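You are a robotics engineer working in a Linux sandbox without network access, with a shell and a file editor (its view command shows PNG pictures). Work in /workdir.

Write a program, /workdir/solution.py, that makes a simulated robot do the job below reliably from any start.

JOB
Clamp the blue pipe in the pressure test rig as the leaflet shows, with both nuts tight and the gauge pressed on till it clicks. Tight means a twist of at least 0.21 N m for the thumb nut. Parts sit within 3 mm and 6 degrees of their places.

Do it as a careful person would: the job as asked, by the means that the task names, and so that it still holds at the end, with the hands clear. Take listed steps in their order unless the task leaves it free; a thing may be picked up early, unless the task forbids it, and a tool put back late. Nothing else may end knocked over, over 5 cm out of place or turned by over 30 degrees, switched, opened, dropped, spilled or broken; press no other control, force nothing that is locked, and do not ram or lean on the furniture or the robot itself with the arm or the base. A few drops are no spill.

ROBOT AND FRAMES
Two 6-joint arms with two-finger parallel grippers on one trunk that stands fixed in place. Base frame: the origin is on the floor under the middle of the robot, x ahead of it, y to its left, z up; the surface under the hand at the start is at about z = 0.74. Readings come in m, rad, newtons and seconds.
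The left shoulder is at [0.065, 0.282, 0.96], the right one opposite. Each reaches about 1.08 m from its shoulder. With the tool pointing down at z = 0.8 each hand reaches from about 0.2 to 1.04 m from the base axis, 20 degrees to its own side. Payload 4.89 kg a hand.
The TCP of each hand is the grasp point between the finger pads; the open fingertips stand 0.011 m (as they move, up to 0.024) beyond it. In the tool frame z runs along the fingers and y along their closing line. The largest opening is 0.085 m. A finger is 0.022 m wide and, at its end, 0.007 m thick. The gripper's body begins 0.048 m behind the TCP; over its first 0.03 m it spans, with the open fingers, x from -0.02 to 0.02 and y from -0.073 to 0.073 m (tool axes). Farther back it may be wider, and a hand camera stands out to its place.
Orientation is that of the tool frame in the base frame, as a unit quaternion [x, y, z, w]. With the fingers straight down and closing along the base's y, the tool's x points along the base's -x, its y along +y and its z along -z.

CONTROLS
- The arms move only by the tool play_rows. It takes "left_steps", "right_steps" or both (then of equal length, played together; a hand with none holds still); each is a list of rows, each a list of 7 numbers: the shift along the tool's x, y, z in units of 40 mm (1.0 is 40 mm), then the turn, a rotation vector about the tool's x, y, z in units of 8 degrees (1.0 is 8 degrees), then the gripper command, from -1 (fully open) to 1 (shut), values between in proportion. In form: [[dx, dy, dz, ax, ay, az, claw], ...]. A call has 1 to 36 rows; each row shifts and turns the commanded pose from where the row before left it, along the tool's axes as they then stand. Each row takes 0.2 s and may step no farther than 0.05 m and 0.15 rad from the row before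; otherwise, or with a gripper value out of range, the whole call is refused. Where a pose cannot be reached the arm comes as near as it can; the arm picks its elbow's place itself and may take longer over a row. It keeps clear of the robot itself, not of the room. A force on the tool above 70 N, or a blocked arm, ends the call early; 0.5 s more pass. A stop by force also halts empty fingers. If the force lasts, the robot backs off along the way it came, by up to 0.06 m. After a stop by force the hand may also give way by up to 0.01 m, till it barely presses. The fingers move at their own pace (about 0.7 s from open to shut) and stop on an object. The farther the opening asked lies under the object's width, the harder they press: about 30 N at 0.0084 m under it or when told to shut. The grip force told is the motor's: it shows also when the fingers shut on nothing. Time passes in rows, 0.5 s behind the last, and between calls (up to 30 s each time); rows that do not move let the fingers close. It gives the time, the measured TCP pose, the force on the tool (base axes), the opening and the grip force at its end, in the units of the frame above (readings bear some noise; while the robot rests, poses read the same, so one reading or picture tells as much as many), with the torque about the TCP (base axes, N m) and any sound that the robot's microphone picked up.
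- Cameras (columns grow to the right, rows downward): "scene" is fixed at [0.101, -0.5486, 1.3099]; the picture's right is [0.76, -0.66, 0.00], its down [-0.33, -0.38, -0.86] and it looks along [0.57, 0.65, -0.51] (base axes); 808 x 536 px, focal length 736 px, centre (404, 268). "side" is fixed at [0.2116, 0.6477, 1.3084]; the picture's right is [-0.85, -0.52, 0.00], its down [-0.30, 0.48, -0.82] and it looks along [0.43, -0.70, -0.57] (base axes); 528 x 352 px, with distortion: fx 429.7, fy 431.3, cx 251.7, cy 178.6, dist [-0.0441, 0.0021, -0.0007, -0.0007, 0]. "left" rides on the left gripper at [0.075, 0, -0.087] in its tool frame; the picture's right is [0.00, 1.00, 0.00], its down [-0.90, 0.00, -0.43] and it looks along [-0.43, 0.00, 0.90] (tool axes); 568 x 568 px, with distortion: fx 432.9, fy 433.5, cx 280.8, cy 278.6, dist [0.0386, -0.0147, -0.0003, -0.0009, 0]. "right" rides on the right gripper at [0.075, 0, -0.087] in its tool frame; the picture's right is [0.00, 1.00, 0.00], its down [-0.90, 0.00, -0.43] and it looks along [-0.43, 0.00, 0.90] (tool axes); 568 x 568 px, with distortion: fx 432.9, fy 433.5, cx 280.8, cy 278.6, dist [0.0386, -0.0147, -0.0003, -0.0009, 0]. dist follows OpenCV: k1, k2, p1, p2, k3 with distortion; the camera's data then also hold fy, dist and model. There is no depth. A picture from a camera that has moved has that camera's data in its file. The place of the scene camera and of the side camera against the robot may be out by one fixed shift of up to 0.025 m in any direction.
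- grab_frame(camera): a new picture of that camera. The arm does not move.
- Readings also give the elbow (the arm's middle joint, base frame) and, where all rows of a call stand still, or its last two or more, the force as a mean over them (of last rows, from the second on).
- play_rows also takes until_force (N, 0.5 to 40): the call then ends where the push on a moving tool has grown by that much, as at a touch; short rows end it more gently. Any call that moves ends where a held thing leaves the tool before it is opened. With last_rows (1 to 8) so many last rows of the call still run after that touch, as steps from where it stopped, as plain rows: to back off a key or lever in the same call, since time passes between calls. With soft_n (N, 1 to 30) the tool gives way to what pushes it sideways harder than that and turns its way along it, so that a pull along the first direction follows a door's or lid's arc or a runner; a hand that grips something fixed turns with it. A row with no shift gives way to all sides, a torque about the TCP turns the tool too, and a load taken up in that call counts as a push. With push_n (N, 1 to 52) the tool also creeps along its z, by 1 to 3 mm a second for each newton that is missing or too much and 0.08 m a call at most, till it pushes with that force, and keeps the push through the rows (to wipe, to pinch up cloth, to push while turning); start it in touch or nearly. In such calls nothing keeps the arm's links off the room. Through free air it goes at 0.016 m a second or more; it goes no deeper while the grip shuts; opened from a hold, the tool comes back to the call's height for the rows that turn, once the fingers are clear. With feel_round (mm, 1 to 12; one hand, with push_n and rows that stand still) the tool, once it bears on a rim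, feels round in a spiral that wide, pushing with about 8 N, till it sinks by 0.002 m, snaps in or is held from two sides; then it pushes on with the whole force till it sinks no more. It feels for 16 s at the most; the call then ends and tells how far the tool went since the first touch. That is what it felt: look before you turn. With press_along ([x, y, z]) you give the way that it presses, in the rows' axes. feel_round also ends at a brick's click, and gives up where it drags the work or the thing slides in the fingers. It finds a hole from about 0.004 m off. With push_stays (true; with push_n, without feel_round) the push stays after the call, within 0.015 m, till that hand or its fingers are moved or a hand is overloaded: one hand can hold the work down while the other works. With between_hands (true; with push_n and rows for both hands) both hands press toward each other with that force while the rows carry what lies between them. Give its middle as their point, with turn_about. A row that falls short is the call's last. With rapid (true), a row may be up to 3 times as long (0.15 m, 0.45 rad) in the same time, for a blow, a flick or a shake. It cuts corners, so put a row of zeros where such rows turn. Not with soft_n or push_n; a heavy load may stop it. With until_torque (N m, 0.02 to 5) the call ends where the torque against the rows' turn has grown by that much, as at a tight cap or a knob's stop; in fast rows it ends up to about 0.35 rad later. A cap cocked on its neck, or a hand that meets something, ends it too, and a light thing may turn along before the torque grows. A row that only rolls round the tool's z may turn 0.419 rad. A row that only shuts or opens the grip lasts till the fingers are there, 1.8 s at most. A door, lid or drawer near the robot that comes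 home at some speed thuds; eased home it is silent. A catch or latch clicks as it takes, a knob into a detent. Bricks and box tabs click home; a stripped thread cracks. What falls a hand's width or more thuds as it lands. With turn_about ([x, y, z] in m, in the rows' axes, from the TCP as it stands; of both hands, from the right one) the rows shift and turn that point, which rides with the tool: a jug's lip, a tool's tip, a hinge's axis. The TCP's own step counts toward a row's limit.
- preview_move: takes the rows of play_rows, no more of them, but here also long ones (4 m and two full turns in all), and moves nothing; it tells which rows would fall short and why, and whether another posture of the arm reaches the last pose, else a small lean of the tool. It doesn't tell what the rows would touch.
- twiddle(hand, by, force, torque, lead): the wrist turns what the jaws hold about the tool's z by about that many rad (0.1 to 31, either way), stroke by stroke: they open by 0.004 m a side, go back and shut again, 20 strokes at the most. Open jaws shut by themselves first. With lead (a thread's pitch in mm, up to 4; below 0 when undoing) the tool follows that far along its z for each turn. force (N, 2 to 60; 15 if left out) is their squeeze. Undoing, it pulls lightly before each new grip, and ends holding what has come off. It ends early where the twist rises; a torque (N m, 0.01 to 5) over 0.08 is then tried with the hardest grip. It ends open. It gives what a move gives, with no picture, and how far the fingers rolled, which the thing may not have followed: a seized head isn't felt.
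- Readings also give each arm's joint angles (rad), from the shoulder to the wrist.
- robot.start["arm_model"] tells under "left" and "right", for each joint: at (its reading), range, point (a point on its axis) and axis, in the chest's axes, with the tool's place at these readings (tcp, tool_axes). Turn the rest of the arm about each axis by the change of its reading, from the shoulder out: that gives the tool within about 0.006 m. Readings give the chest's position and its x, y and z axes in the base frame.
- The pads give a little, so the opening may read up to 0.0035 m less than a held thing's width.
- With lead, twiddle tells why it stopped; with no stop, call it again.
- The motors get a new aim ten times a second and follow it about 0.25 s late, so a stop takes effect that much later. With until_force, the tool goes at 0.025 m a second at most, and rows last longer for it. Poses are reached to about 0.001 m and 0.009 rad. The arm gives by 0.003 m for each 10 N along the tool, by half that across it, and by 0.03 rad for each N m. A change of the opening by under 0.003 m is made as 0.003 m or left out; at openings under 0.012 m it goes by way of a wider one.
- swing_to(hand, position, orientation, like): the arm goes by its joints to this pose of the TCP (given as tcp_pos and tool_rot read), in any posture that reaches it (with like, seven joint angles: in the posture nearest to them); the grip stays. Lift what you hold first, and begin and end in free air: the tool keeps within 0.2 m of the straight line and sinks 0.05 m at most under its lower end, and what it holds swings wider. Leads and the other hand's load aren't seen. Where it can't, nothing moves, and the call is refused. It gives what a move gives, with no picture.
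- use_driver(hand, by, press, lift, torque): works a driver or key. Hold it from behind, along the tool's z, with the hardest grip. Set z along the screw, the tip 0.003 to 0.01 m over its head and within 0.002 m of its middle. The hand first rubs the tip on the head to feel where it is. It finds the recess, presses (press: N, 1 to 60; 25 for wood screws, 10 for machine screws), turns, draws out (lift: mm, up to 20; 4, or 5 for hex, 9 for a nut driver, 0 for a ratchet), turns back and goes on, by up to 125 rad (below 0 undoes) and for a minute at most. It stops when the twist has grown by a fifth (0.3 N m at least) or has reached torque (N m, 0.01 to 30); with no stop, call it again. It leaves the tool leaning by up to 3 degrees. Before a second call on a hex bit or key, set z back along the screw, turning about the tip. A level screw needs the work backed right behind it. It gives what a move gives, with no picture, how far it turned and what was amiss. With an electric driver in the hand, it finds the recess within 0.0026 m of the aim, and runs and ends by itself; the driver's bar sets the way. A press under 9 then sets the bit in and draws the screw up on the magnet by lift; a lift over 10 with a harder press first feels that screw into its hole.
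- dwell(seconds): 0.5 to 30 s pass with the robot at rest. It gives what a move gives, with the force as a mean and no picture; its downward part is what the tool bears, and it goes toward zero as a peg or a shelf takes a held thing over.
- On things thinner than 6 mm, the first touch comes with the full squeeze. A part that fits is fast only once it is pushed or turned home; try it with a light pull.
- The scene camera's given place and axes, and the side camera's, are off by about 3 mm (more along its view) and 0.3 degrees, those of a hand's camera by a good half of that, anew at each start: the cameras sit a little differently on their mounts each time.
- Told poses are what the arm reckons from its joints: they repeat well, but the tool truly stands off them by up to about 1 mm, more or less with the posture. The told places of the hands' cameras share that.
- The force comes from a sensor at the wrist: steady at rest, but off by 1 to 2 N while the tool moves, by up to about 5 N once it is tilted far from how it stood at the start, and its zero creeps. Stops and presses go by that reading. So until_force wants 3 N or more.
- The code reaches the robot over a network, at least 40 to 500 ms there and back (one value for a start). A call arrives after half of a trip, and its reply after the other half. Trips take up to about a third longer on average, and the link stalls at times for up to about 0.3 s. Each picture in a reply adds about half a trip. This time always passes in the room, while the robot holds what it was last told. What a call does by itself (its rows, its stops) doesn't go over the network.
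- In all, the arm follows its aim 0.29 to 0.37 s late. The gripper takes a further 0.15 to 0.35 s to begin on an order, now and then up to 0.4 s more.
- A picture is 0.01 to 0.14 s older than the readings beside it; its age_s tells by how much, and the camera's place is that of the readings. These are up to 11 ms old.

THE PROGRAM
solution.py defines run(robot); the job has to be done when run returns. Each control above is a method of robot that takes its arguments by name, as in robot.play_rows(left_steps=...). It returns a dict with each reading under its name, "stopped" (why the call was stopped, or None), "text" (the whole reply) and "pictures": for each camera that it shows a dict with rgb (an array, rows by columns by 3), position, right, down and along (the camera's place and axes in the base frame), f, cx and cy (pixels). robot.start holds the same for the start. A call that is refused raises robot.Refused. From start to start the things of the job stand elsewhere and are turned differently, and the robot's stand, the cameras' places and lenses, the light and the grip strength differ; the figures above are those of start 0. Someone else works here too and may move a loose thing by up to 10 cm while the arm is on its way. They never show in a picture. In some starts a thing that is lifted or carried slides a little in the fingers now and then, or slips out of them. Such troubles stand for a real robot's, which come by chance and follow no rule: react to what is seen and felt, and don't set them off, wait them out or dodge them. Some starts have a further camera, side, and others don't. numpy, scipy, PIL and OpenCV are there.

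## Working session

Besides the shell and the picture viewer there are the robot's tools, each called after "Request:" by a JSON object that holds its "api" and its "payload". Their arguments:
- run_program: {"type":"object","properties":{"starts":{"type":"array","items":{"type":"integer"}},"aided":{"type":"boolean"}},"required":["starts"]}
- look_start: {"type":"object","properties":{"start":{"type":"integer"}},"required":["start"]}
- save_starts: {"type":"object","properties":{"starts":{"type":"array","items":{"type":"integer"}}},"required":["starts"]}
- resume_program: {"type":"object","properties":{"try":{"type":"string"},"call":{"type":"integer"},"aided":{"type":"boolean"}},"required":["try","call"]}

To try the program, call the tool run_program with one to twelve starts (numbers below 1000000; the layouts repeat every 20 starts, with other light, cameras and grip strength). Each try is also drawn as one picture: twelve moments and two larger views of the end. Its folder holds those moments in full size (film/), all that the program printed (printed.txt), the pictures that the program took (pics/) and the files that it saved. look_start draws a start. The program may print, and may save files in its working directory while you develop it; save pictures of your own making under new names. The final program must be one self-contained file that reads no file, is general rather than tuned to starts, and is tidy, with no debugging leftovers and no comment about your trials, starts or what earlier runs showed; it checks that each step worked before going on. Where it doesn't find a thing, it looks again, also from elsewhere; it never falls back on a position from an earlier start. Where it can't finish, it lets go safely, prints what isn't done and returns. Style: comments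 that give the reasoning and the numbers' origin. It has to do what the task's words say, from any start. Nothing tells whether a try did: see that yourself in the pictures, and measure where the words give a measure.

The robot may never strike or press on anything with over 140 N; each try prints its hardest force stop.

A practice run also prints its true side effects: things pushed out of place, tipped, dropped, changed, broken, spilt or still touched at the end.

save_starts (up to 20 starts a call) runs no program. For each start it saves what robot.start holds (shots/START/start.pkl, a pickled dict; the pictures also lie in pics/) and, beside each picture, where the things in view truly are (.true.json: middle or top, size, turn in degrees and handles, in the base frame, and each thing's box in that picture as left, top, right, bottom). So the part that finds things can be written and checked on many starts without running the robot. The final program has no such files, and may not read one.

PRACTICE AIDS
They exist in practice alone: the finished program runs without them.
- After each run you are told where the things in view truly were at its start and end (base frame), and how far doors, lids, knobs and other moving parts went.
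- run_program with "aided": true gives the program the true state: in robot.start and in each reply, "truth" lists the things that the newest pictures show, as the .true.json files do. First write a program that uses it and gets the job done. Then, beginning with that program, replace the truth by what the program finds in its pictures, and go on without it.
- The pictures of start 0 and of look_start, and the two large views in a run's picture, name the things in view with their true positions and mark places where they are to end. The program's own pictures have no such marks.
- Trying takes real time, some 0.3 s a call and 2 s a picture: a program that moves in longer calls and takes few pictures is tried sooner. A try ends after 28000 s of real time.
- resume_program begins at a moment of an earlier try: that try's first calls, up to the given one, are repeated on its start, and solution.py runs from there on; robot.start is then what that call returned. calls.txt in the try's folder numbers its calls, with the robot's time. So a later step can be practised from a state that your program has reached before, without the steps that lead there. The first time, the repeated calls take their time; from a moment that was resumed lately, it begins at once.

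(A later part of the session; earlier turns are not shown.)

View /workdir/tmp/scenes0.png

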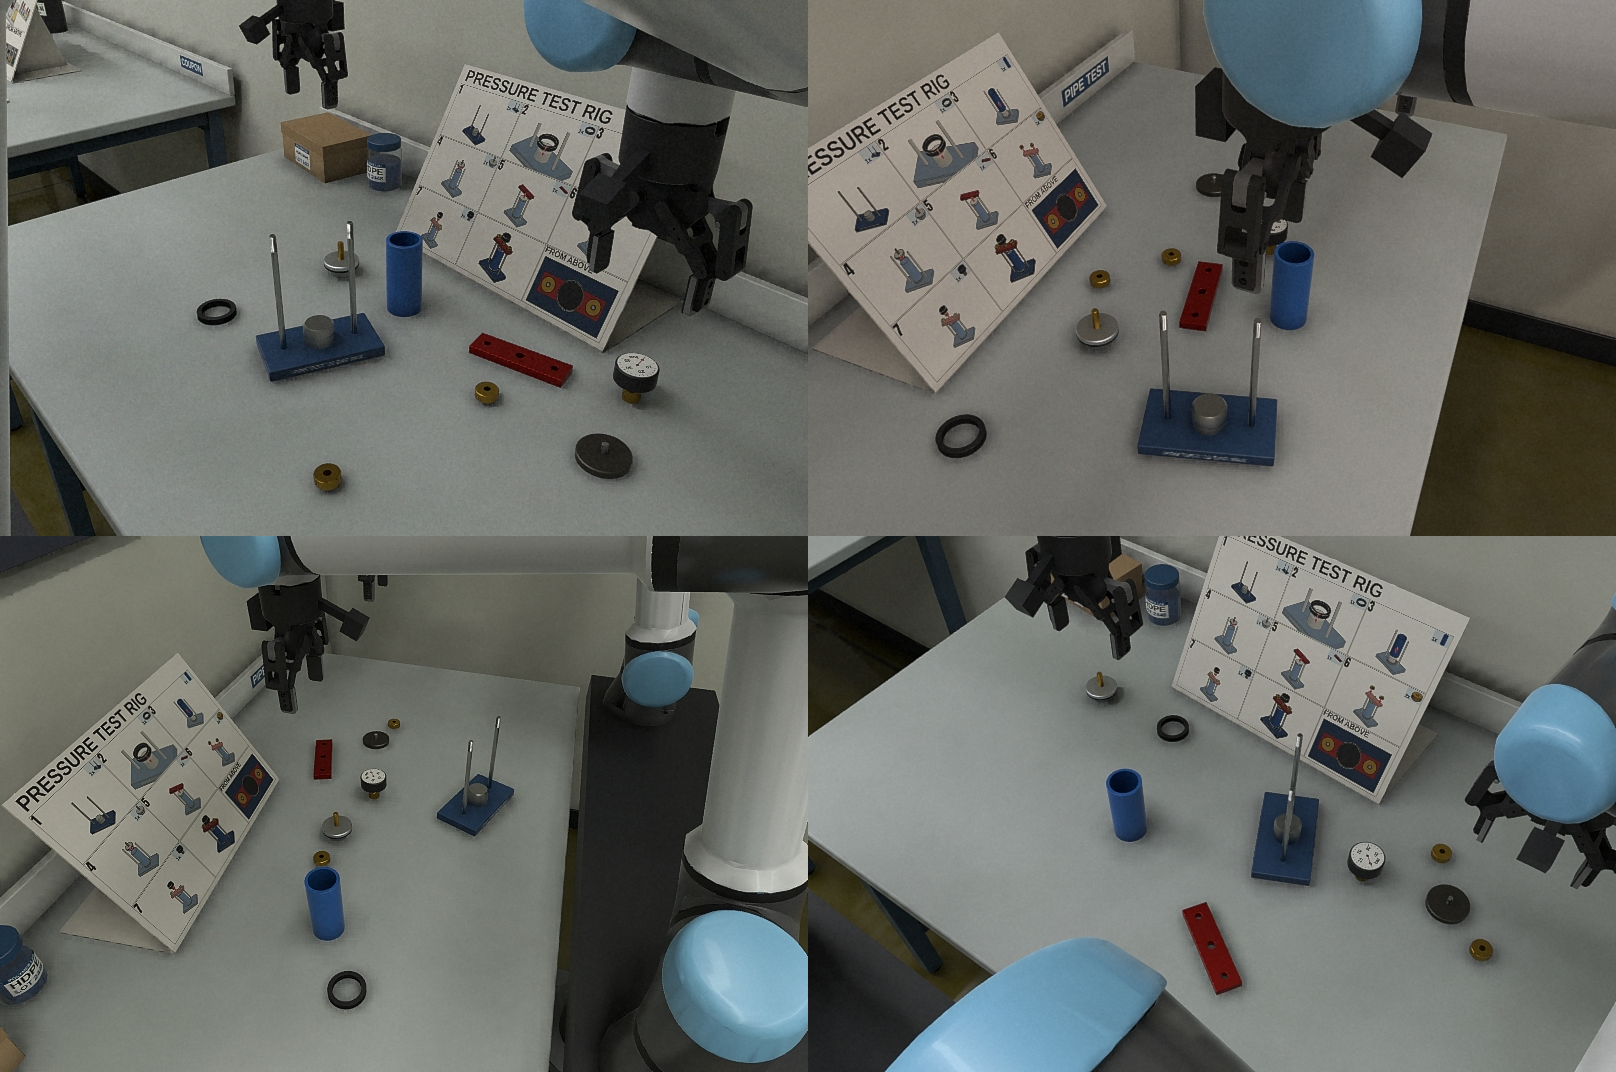

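View /workdir/tmp/scenes1.png

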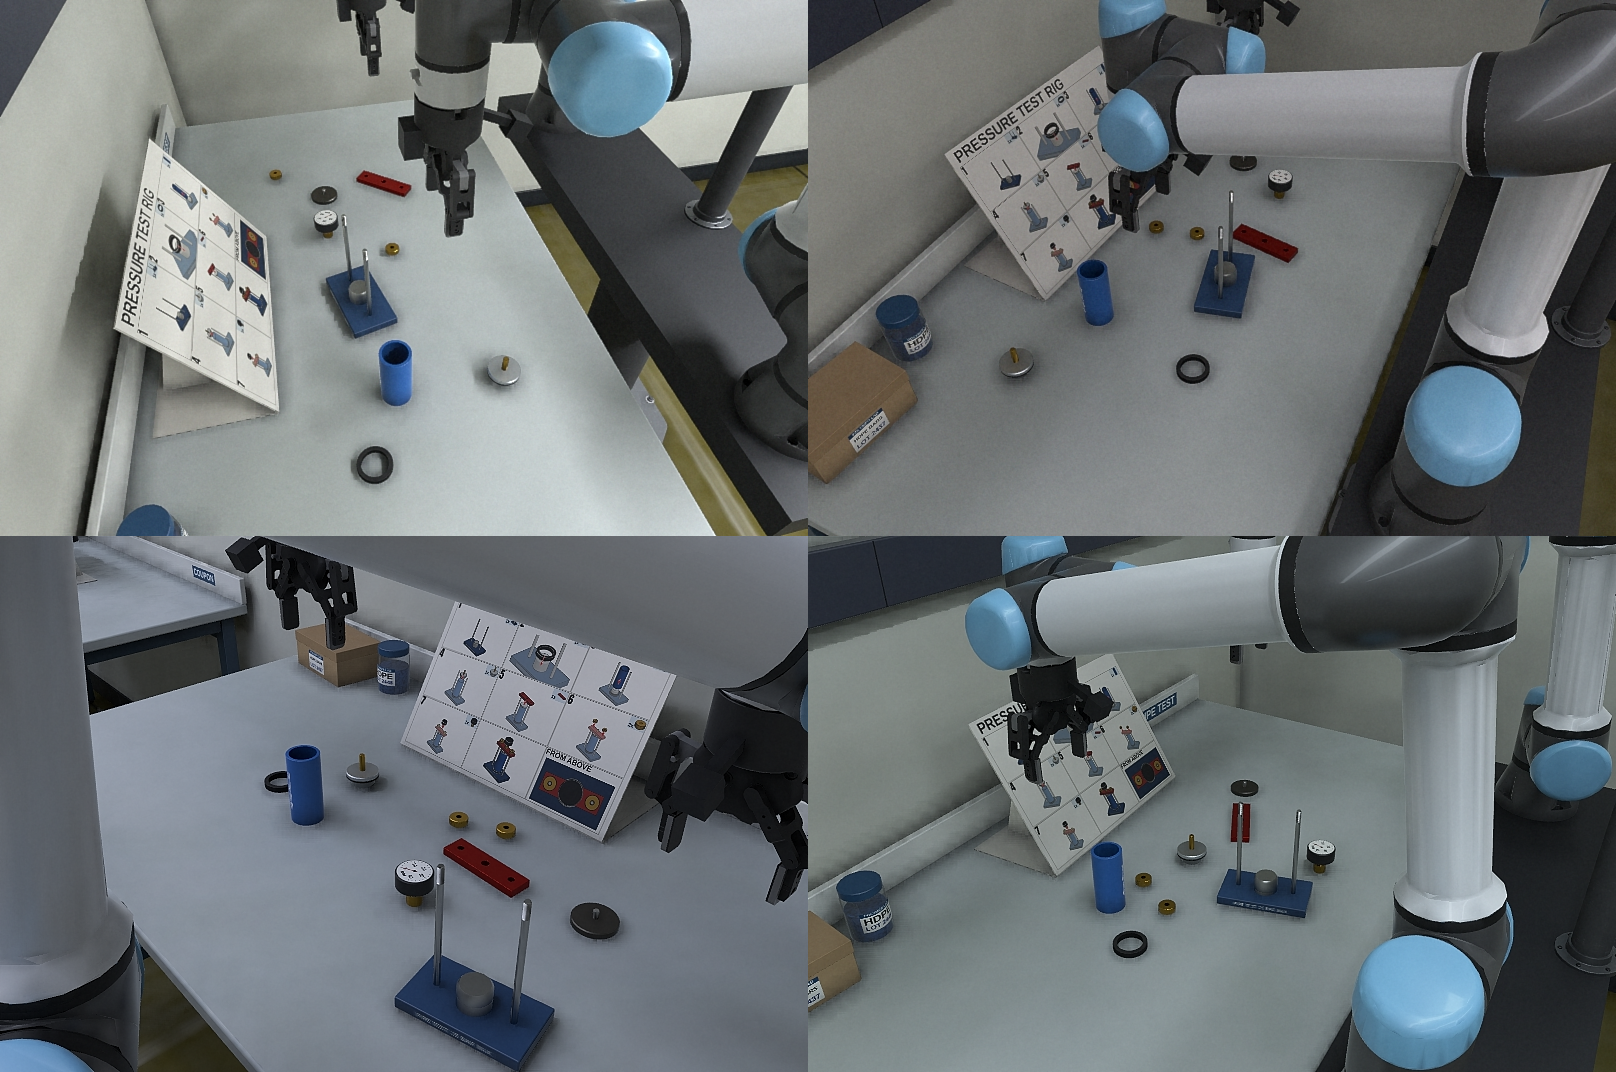

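View /workdir/tmp/scenes2.png

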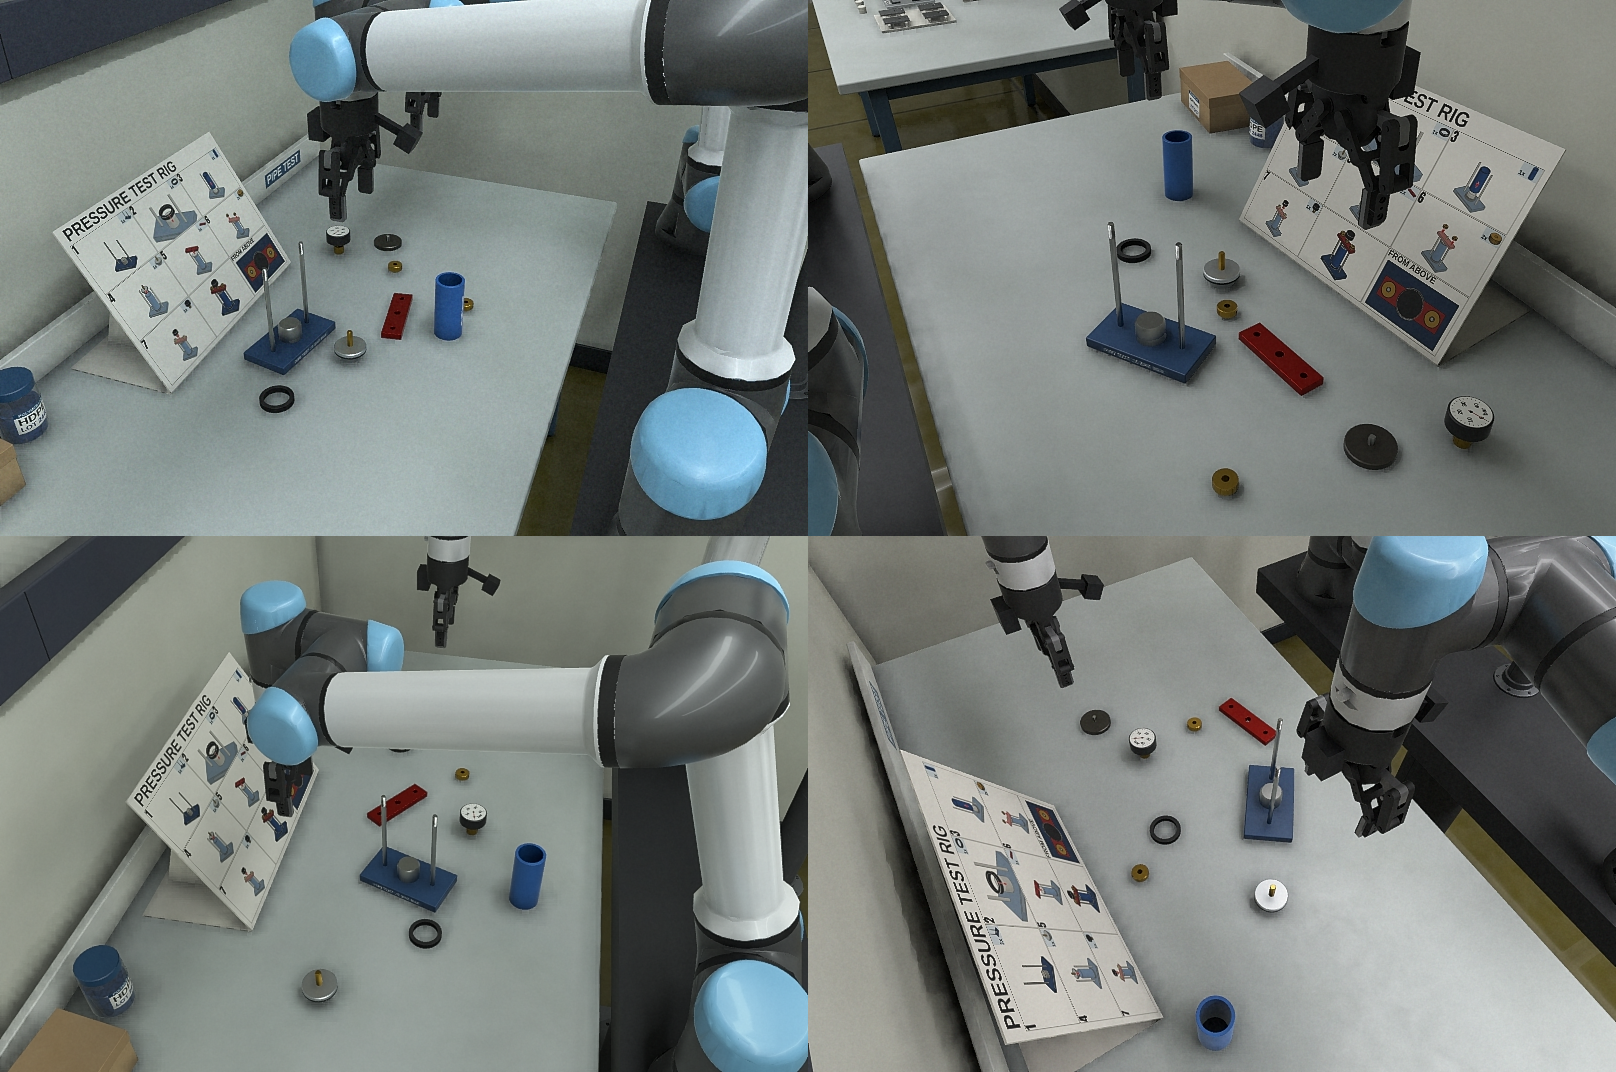

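View /workdir/tmp/scenes3.png

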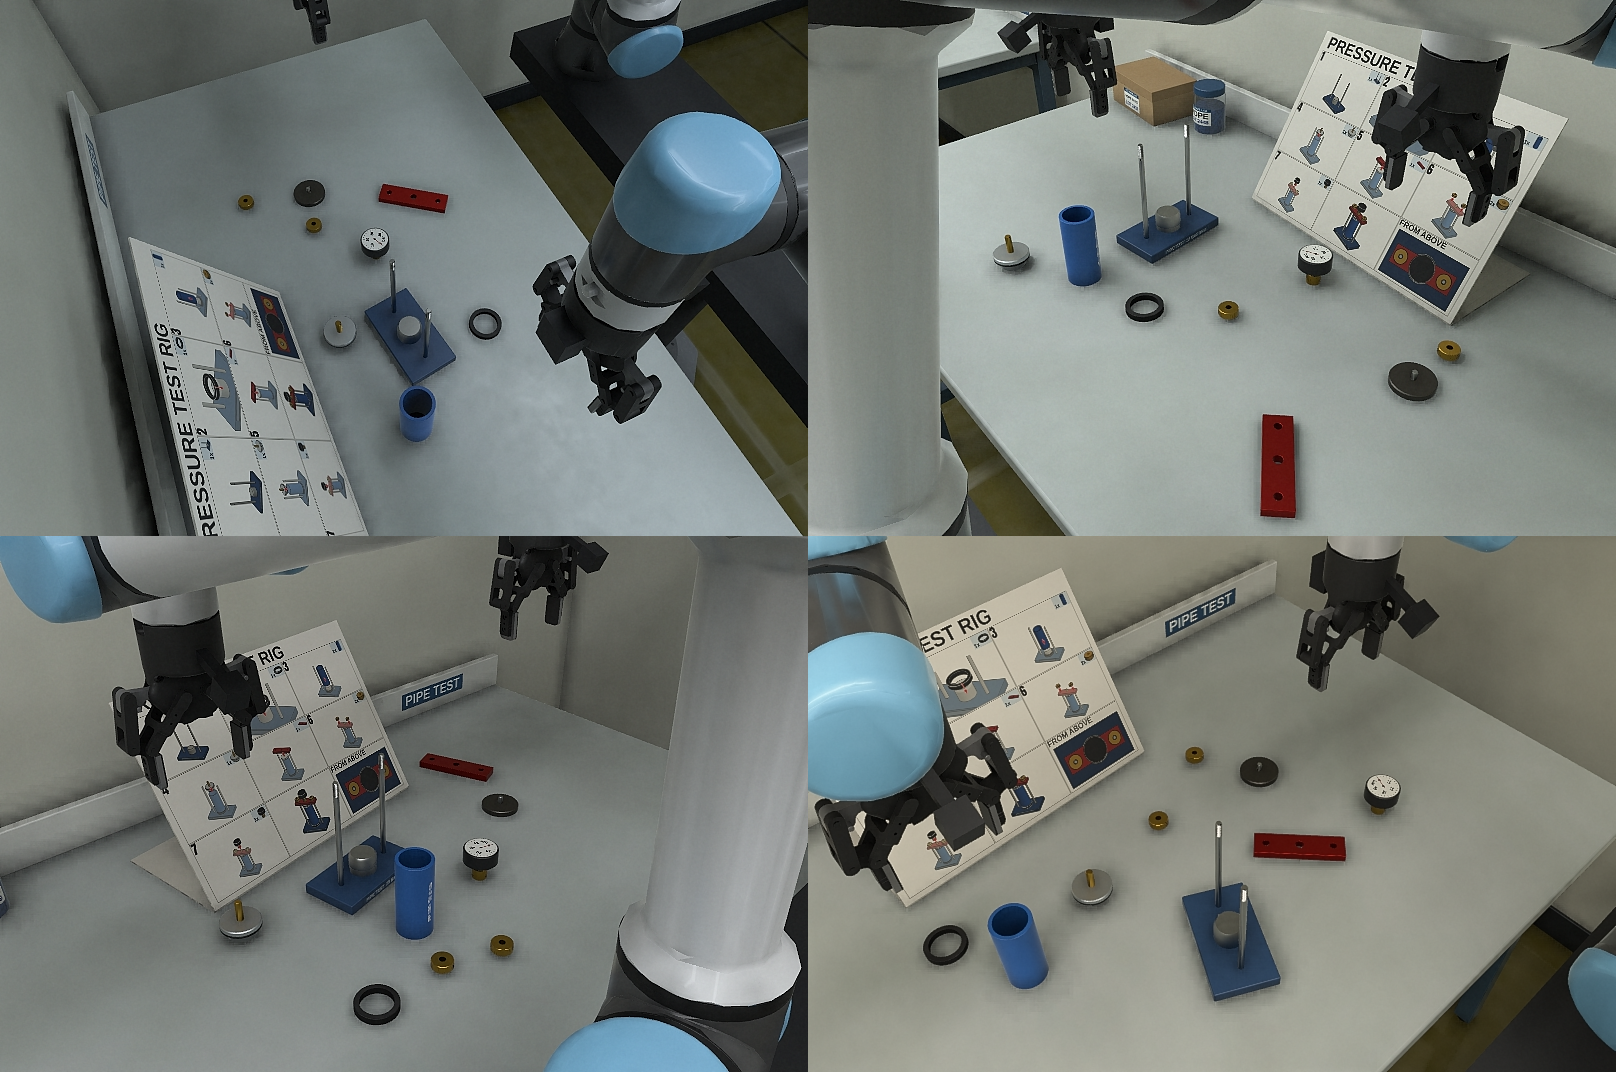

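View /workdir/tmp/scenes4.png

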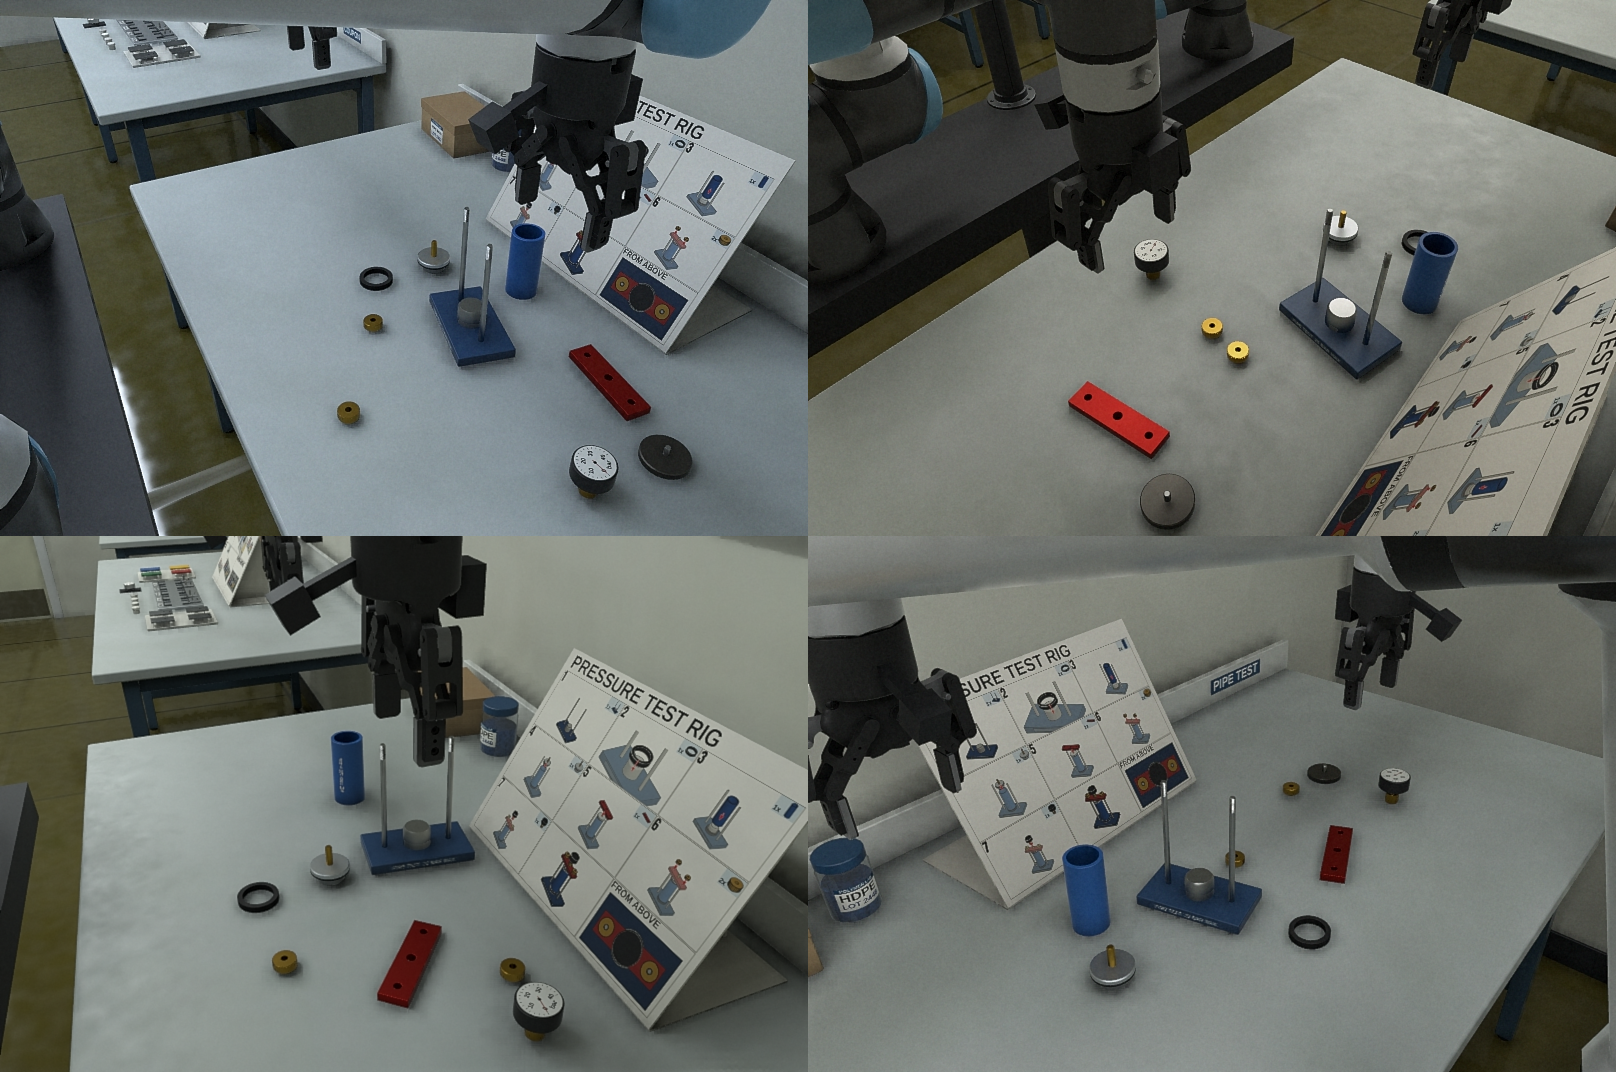

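Request:
{"api": "look_start", "payload": {"start": 3}}

```text
t: 0.0
left_tcp_pos: [0.5322, 0.1758, 1.0778]
left_tool_rot: [0.0, 1.0, 0.0, -0.001]
left_force: [0.0, 0.0, 0.0]
left_wrist_torque: [0.0, 0.0, 0.0]
left_grip_width: 0.0851
left_finger_force: 0.0
left_joint angles: [0.223, 0.066, 0.0, 1.669, 1.733, 1.571, 0.223]
left_elbow: [0.086, 0.4071, 1.3839]
right_tcp_pos: [0.5396, -0.3619, 1.0619]
right_tool_rot: [0.0, 1.0, 0.0, 0.0]
right_force: [0.0, 0.0, 0.0]
right_wrist_torque: [0.0, 0.0, 0.0]
right_grip_width: 0.0851
right_finger_force: 0.1
right_joint angles: [-0.161, -0.045, 0.0, 1.824, 1.777, 1.571, -0.161]
right_elbow: [0.0418, -0.41, 1.3852]
chest position: [0.0001, 0.0001, 0.9599]
chest axes: [[1.0, 0.0, 0.0], [0.0, 1.0, 0.0], [0.0, 0.0, 1.0]]
pictures: runs/002_start3/pics/000_scene.png, runs/002_start3/pics/000_right.png, runs/002_start3/pics/000_left.png, runs/002_start3/pics/000_side.png
```

```bash
cd /workdir; mkdir -p dev; cat > dev/lib0.py <<'EOF'
import numpy as np, cv2, pickle, time
from scipy.spatial.transform import Rotation as Rot

DOWN = np.diag([-1.0, 1.0, -1.0])
CAM_POS = np.array([0.075, 0, -0.087])
CAM_AX = np.array([[0, 1, 0], [-0.9022, 0, -0.4314], [-0.4314, 0, 0.9022]]).T

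def rz(a): return Rot.from_rotvec([0, 0, a]).as_matrix()
def ry(a): return Rot.from_rotvec([0, a, 0]).as_matrix()
def down(yaw): return rz(yaw) @ DOWN

class Bot:
    def __init__(s, robot):
        s.r = robot; s.last = robot.start
        s.grip = {h: (-1.0 if robot.start[h + '_grip_width'] > 0.084 else 1 - 2 * robot.start[h + '_grip_width'] / 0.085) for h in ('left', 'right')}
        s.n = 0
    def pose(s, h):
        return np.array(s.last[h + '_tcp_pos']), Rot.from_quat(s.last[h + '_tool_rot']).as_matrix()
    def rows(s, h, p1, R1, step=0.045, turn=0.14, p0=None, R0=None):
        if p0 is None: p0, R0 = s.pose(h)
        rv = Rot.from_matrix(R0.T @ R1).as_rotvec()
        n = max(1, int(np.ceil(max(np.linalg.norm(p1 - p0) / step, np.linalg.norm(rv) / turn))))
        out = []
        for i in range(n):
            Ri = R0 @ Rot.from_rotvec(rv * i / n).as_matrix()
            out.append(list(Ri.T @ (p1 - p0) / n / 0.04) + list(np.degrees(rv / n) / 8) + [s.grip[h]])
        return [[float(x) for x in r] for r in out]
    def play(s, h, rows, **kw):
        for i in range(0, len(rows), 36):
            s.last = s.r.play_rows(**{h + '_steps': rows[i:i + 36]}, **kw)
            if s.last['stopped']: print('STOP', s.last['stopped']); break
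        return s.last
    def goto(s, h, p1, R1=None, step=0.045, **kw):
        p1 = np.array(p1, float)
        if R1 is None: R1 = s.pose(h)[1]
        s.play(h, s.rows(h, p1, R1, step), **kw)
        p, R = s.pose(h)
        print('goto', h, p1.round(4), 'err mm', ((p - p1) * 1000).round(1), 'deg', np.degrees(Rot.from_matrix(R @ R1.T).as_rotvec()).round(2), 'F', s.last[h + '_force'], 'T', s.last[h + '_wrist_torque'], 'w', s.last[h + '_grip_width'], 't', s.last['t'])
        return s.last
    def setgrip(s, h, w):
        s.grip[h] = float(np.clip(1 - 2 * w / 0.085, -1, 1))
        s.play(h, [[0, 0, 0, 0, 0, 0, s.grip[h]]])
        print('grip', h, w, s.last[h + '_grip_width'], s.last[h + '_finger_force'], s.last[h + '_force'])
    def snap(s, cam, name):
        r = s.r.grab_frame(camera=cam)
        p = r['pictures'][cam]
        cv2.imwrite(f'{name}.png', p['rgb'][:, :, ::-1])
        pickle.dump(dict(pic=p, last={k: v for k, v in s.last.items() if k != 'pictures'}), open(f'{name}.pkl', 'wb'))
        return p
    def view(s, h, target, dist, yaw, pitch):
        """camera dist from the target, tool tilted forward by pitch"""
        R = rz(yaw) @ ry(-pitch) @ DOWN
        c = np.array(target) - dist * (R @ CAM_AX[:, 2])
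        return c - R @ CAM_POS, R
EOF
cat > dev/e1.py <<'EOF'

def run(robot):
    b = Bot(robot)
    print(robot.start.get('truth'))
    # leaflet
    b.goto('right', [0.55, -0.40, 1.08])
    print(b.last['text']); print(b.last.keys(), b.last['pictures'].keys())
    p, R = b.view('left', [0.90, 0.06, 0.87], 0.36, 0, np.radians(30))
    b.goto('left', [0.55, 0.2, 1.08])
    b.goto('left', p, R); b.snap('left', 'leaf_all')
    for i, (y, x, z) in enumerate([(0.15, 0.93, 0.92), (-0.03, 0.93, 0.92), (0.15, 0.87, 0.82), (-0.03, 0.87, 0.82)]):
        p, R = b.view('left', [x, y, z], 0.21, 0, np.radians(25))
        b.goto('left', p, R); b.snap('left', f'leaf_{i}')
    b.goto('left', [0.55, 0.3, 1.08], DOWN)
    print(robot.grab_frame(camera='left')['text'])
EOF
cat dev/lib0.py dev/e1.py > solution.py
```

```text
(no output)
```

Request:
{"api": "run_program", "payload": {"starts": [0], "aided": true}}

```text
start 0: the program ran to its end; ended at 17 s after 14 calls; force stops 0; side effects: none; picture: runs/003_start0/film.png
truly, at the start (base frame, m): pipe test base middle [0.544, 0.098, 0.83], turned 160.0 degrees; seal ring middle [0.486, 0.263, 0.745], turned 151.0 degrees; water pipe middle [0.695, 0.104, 0.795], turned -138.0 degrees; end plug middle [0.688, 0.241, 0.766], turned -34.0 degrees; clamp bar middle [0.721, -0.089, 0.746], turned 105.0 degrees; thumb nut middle [0.417, -0.093, 0.747], turned 143.0 degrees; thumb nut middle [0.638, -0.109, 0.747], turned 129.0 degrees; pressure gauge middle [0.768, -0.223, 0.765], turned 143.0 degrees; gauge holder middle [0.66, -0.26, 0.751], turned -90.0 degrees; pellet jar middle [0.95, 0.45, 0.787], turned -89.0 degrees; leaflet middle [0.914, 0.06, 0.873], turned -91.0 degrees; retain box middle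 [0.93, 0.61, 0.777], turned -96.0 degrees
truly, at the end (base frame, m): pipe test base middle [0.544, 0.098, 0.83], turned 160.0 degrees; seal ring middle [0.486, 0.263, 0.745], turned 151.0 degrees; water pipe middle [0.695, 0.104, 0.795], turned -138.0 degrees; end plug middle [0.688, 0.241, 0.766], turned -34.0 degrees; clamp bar middle [0.721, -0.089, 0.746], turned 105.0 degrees; thumb nut middle [0.417, -0.093, 0.747], turned 143.0 degrees; thumb nut middle [0.638, -0.109, 0.747], turned 129.0 degrees; pressure gauge middle [0.768, -0.223, 0.765], turned 143.0 degrees; gauge holder middle [0.66, -0.26, 0.751], turned -90.0 degrees
: 0, 'foot_top_z': [0.74, 1.005]}, {'name': 'retain box', 'centre': [0.93, 0.61, 0.777], 'size': [0.17, 0.11, 0.075], 'yaw': -96.0, 'tilt': 0, 'foot_top_z': [0.74, 0.815]}]
goto right [ 0.55 -0.4   1.08] err mm [0.2 0.  0.1] deg [ 0.11 -0.11  0.  ] F [-0.1, 0.1, -0.1] T [-0.04, -0.02, -0.02] w 0.0852 t 1.7
t: 1.7
left_tcp_pos: [0.6976, 0.3086, 1.0039]
left_tool_rot: [0.0, 1.0, 0.0, 0.0]
left_force: [0.2, 0.3, 0.2]
left_wrist_torque: [-0.07, 0.0, 0.01]
left_grip_width: 0.0852
left_finger_force: 0.1
left_joint angles: [-0.037, 0.377, 0.0, 1.475, 1.854, 1.571, -0.037]
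left_elbow: [0.2172, 0.4191, 1.355]
right_tcp_pos: [0.5502, -0.4, 1.0801]
right_tool_rot: [0.001, 1.0, 0.0, 0.001]
right_force: [-0.1, 0.1, -0.1]
right_wrist_torque: [-0.04, -0.02, -0.02]
right_grip_width: 0.0852
right_finger_force: 0.1
right_joint angles: [-0.236, -0.035, 0.0, 1.768, 1.733, 1.571, -0.234]
right_elbow: [0.047, -0.4098, 1.3849]
right joints allow a turn about the tool's z of: [3.142, -2.793]
chest position: [-0.0002, -0.0001, 0.96]
chest axes: [[1.0, -0.0001, 0.0001], [0.0001, 1.0, 0.0], [-0.0001, 0.0, 1.0]]
dict_keys(['stopped', 'text', 't', 'left_tcp_pos', 'left_tool_rot', 'left_force', 'left_wrist_torque', 'left_grip_width', 'left_finger_force', 'left_joint angles', 'left_elbow', 'right_tcp_pos', 'right_tool_rot', 'right_force', 'right_wrist_torque', 'right_grip_width', 'right_finger_force', 'right_joint angles', 'right_elbow', "right joints allow a turn about the tool's z of", 'chest position', 'chest axes', 'truth', 'pictures']) dict_keys([])
goto left [0.55 0.2  1.08] err mm [ 0.   0.7 -0.4] deg [ 0.11 -0.11  0.  ] F [0.0, 0.8, 0.5] T [-0.13, 0.02, 0.01] w 0.0852 t 3.5
goto left [0.7116 0.06   1.0358] err mm [-0.7 -0.3  0.5] deg [0.08 0.34 0.14] F [0.6, 0.3, 1.0] T [-0.07, 0.13, -0.02] w 0.0852 t 5.4
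goto left [0.8726 0.15   1.0063] err mm [ 1.  -0.4  0.1] deg [-0.22 -0.18 -0.05] F [0.4, 1.3, 0.3] T [-0.2, 0.06, -0.05] w 0.0852 t 7.4
goto left [ 0.8726 -0.03    1.0063] err mm [-0.5  0.   0.3] deg [0.09 0.04 0.14] F [0.8, 1.4, 0.3] T [-0.22, 0.12, -0.05] w 0.0852 t 9.2
goto left [0.8126 0.15   0.9063] err mm [ 1.  -0.5 -0.6] deg [-0.22 -0.18 -0.05] F [0.6, 1.2, 0.5] T [-0.16, 0.09, -0.03] w 0.0852 t 11.2
goto left [ 0.8126 -0.03    0.9063] err mm [-0.6  0.4 -0.7] deg [ 0.14  0.04 -0.09] F [0.4, 1.2, 0.4] T [-0.19, 0.11, -0.08] w 0.0852 t 13.2
goto left [0.55 0.3  1.08] err mm [0.6 0.3 0.7] deg [ 0.   -0.23 -0.34] F [0.3, 1.1, 0.8] T [-0.17, 0.07, 0.01] w 0.0852 t 16.4
taken
```

```bash
cd /workdir; ls -R runs/003_start0; cat runs/003_start0/calls.txt | cut -c1-200; cd runs/003_start0; python3 -c "
from PIL import Image
import glob
fs=sorted(glob.glob('**/leaf_[0-3].png',recursive=True))
W=Image.new('RGB',(1136,1136))
for i,f in enumerate(fs): W.paste(Image.open(f).rotate(180),((i%2)*568,(i//2)*568))
W.resize((1500,1500),Image.LANCZOS).save('/workdir/tmp/a.png')
Image.open(glob.glob('**/leaf_all.png',recursive=True)[0]).rotate(180).resize((1136,1136),Image.LANCZOS).save('/workdir/tmp/b.png')
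"
```

```text
runs/003_start0:
calls.txt
film
film.png
leaf_0.pkl
leaf_0.png
leaf_1.pkl
leaf_1.png
leaf_2.pkl
leaf_2.png
leaf_3.pkl
leaf_3.png
leaf_all.pkl
leaf_all.png
pics
printed.txt
solution.py

runs/003_start0/film:
00_0s.png
01_0s.png
02_5s.png
03_5s.png
04_5s.png
05_11s.png
06_11s.png
07_16s.png
08_16s.png
09_16s.png
10_17s.png
11_17s.png

runs/003_start0/pics:
000_left.json
000_left.png
000_right.json
000_right.png
000_scene.json
000_scene.png
000_side.json
000_side.png
005_left.json
005_left.png
007_left.json
007_left.png
009_left.json
009_left.png
012_left.json
012_left.png
014_left.json
014_left.png
017_left.json
017_left.png
1 1.7 s play_rows
2 3.5 s play_rows
3 5.4 s play_rows
4 5.5 s grab_frame
5 7.4 s play_rows
6 7.5 s grab_frame
7 9.2 s play_rows
8 9.3 s grab_frame
9 11.2 s play_rows
10 11.4 s grab_frame
11 13.2 s play_rows
12 13.3 s grab_frame
13 16.4 s play_rows
14 16.6 s grab_frame
```

View /workdir/tmp/a.png

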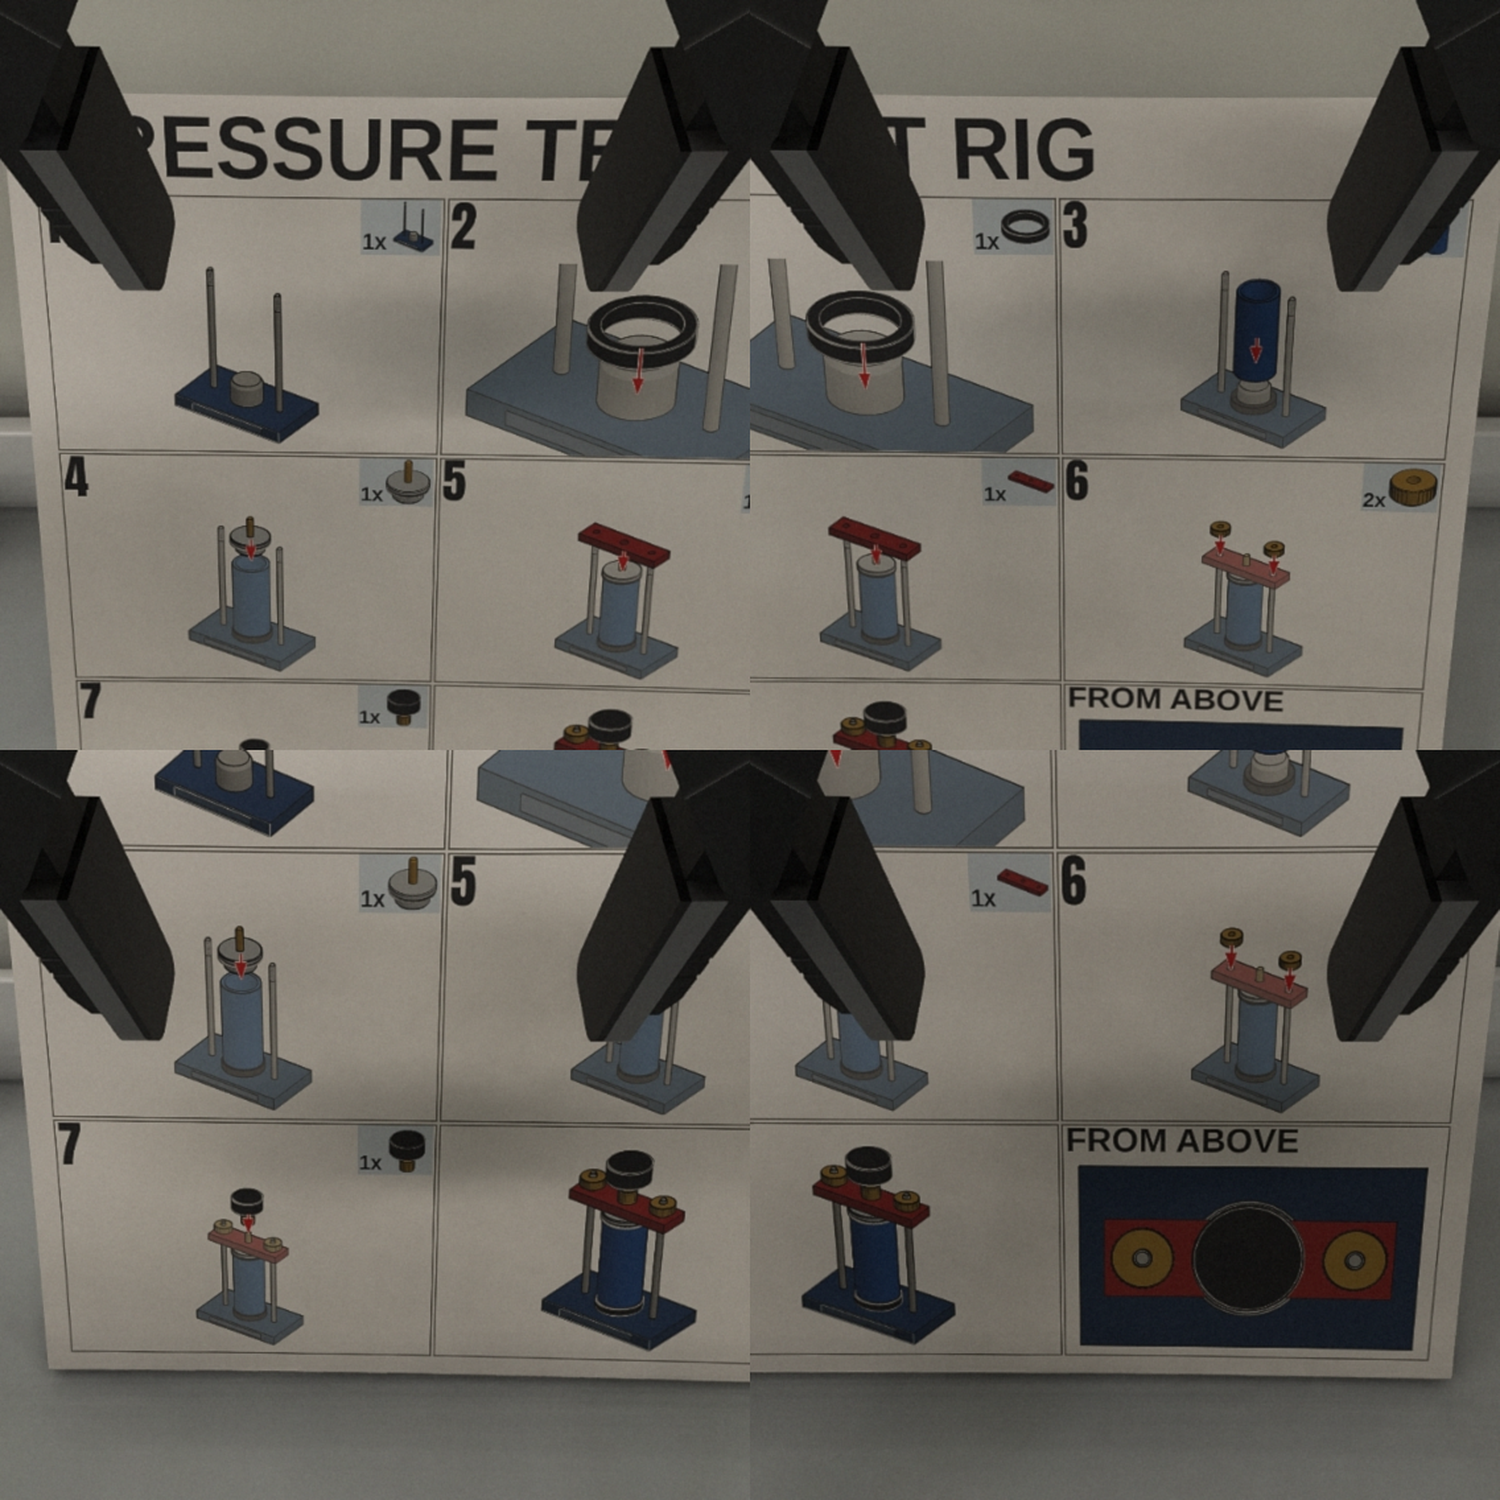

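View /workdir/tmp/b.png

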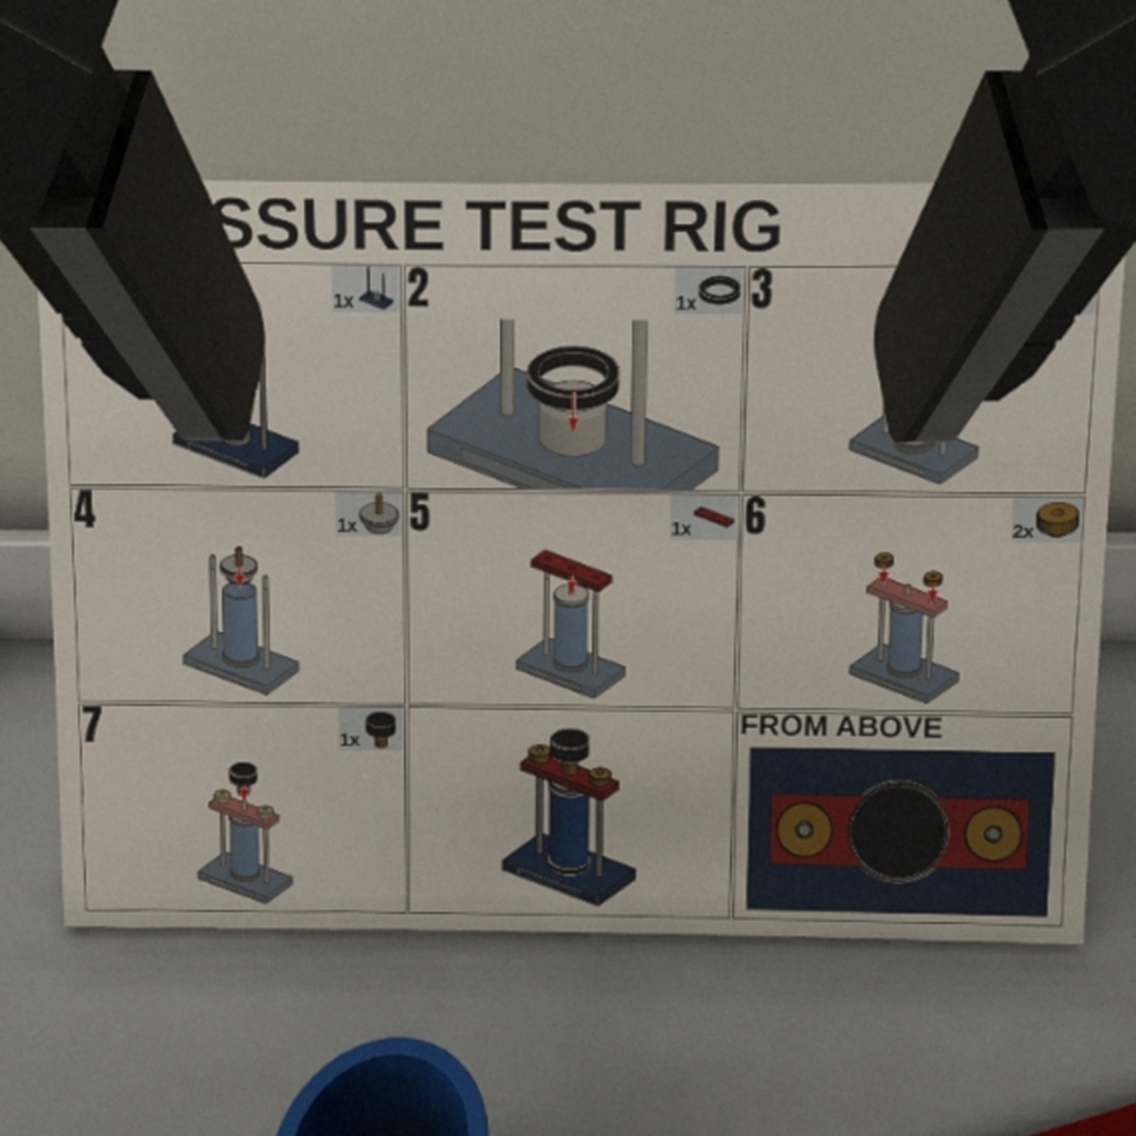

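```bash
cd /workdir; cat > dev/e2.py <<'EOF'

def run(robot):
    b = Bot(robot)
    T = {}
    for t in robot.start['truth']: T.setdefault(t['name'], t)
    def look(h, name, tgt, dist, yaw, pitch):
        p, R = b.view(h, tgt, dist, np.radians(yaw), np.radians(pitch))
        p0, R0 = b.pose(h)
        if np.linalg.norm(p[:2] - p0[:2]) > 0.12:
            b.goto(h, [p0[0], p0[1], max(p0[2], 1.02)])
            b.goto(h, [p[0], p[1], max(p[2], 1.02)], R)
        b.goto(h, p, R); b.snap(h, name)
    b.goto('right', [0.5, -0.5, 1.08])
    c = lambda n, z: np.array(T[n]['centre'][:2] + [z])
    for n, s, z, d in [('seal ring', 'ring', 0.745, 0.17), ('end plug', 'plug', 0.77, 0.18), ('water pipe', 'pipe', 0.85, 0.17)]:
        look('left', s + '_top', c(n, z), d + 0.02, 0, -25.5)
        look('left', s + '_0', c(n, z), d, 0, 0)
        if s != 'pipe': look('left', s + '_30', c(n, z), d + 0.02, -40 if s == 'plug' else 0, 25)
    look('left', 'base_top', c('pipe test base', 0.92), 0.18, 13, -25.5)
    look('left', 'base_0', c('pipe test base', 0.92), 0.16, 13, 0)
    look('left', 'base_30', c('pipe test base', 0.90), 0.19, 13, 35)
    look('left', 'base_30b', c('pipe test base', 0.78), 0.22, 13, 30)
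    b.goto('left', b.pose('left')[0] + [0, 0, 0.15])
    b.goto('left', [0.5, 0.5, 1.08], DOWN)
    for n, s, z, d in [('clamp bar', 'bar', 0.75, 0.19), ('thumb nut', 'nut', 0.75, 0.16), ('pressure gauge', 'gauge', 0.78, 0.17)]:
        tgt = c(n, z) if s != 'nut' else np.array([0.764, -0.408, z])
        look('right', s + '_top', tgt, d + 0.02, 0, -25.5)
        look('right', s + '_0', tgt, d, 0, 0)
        look('right', s + '_30', tgt, d + 0.03, 0, 25)
EOF
cat dev/lib0.py dev/e2.py > solution.py
```

```text
(no output)
```

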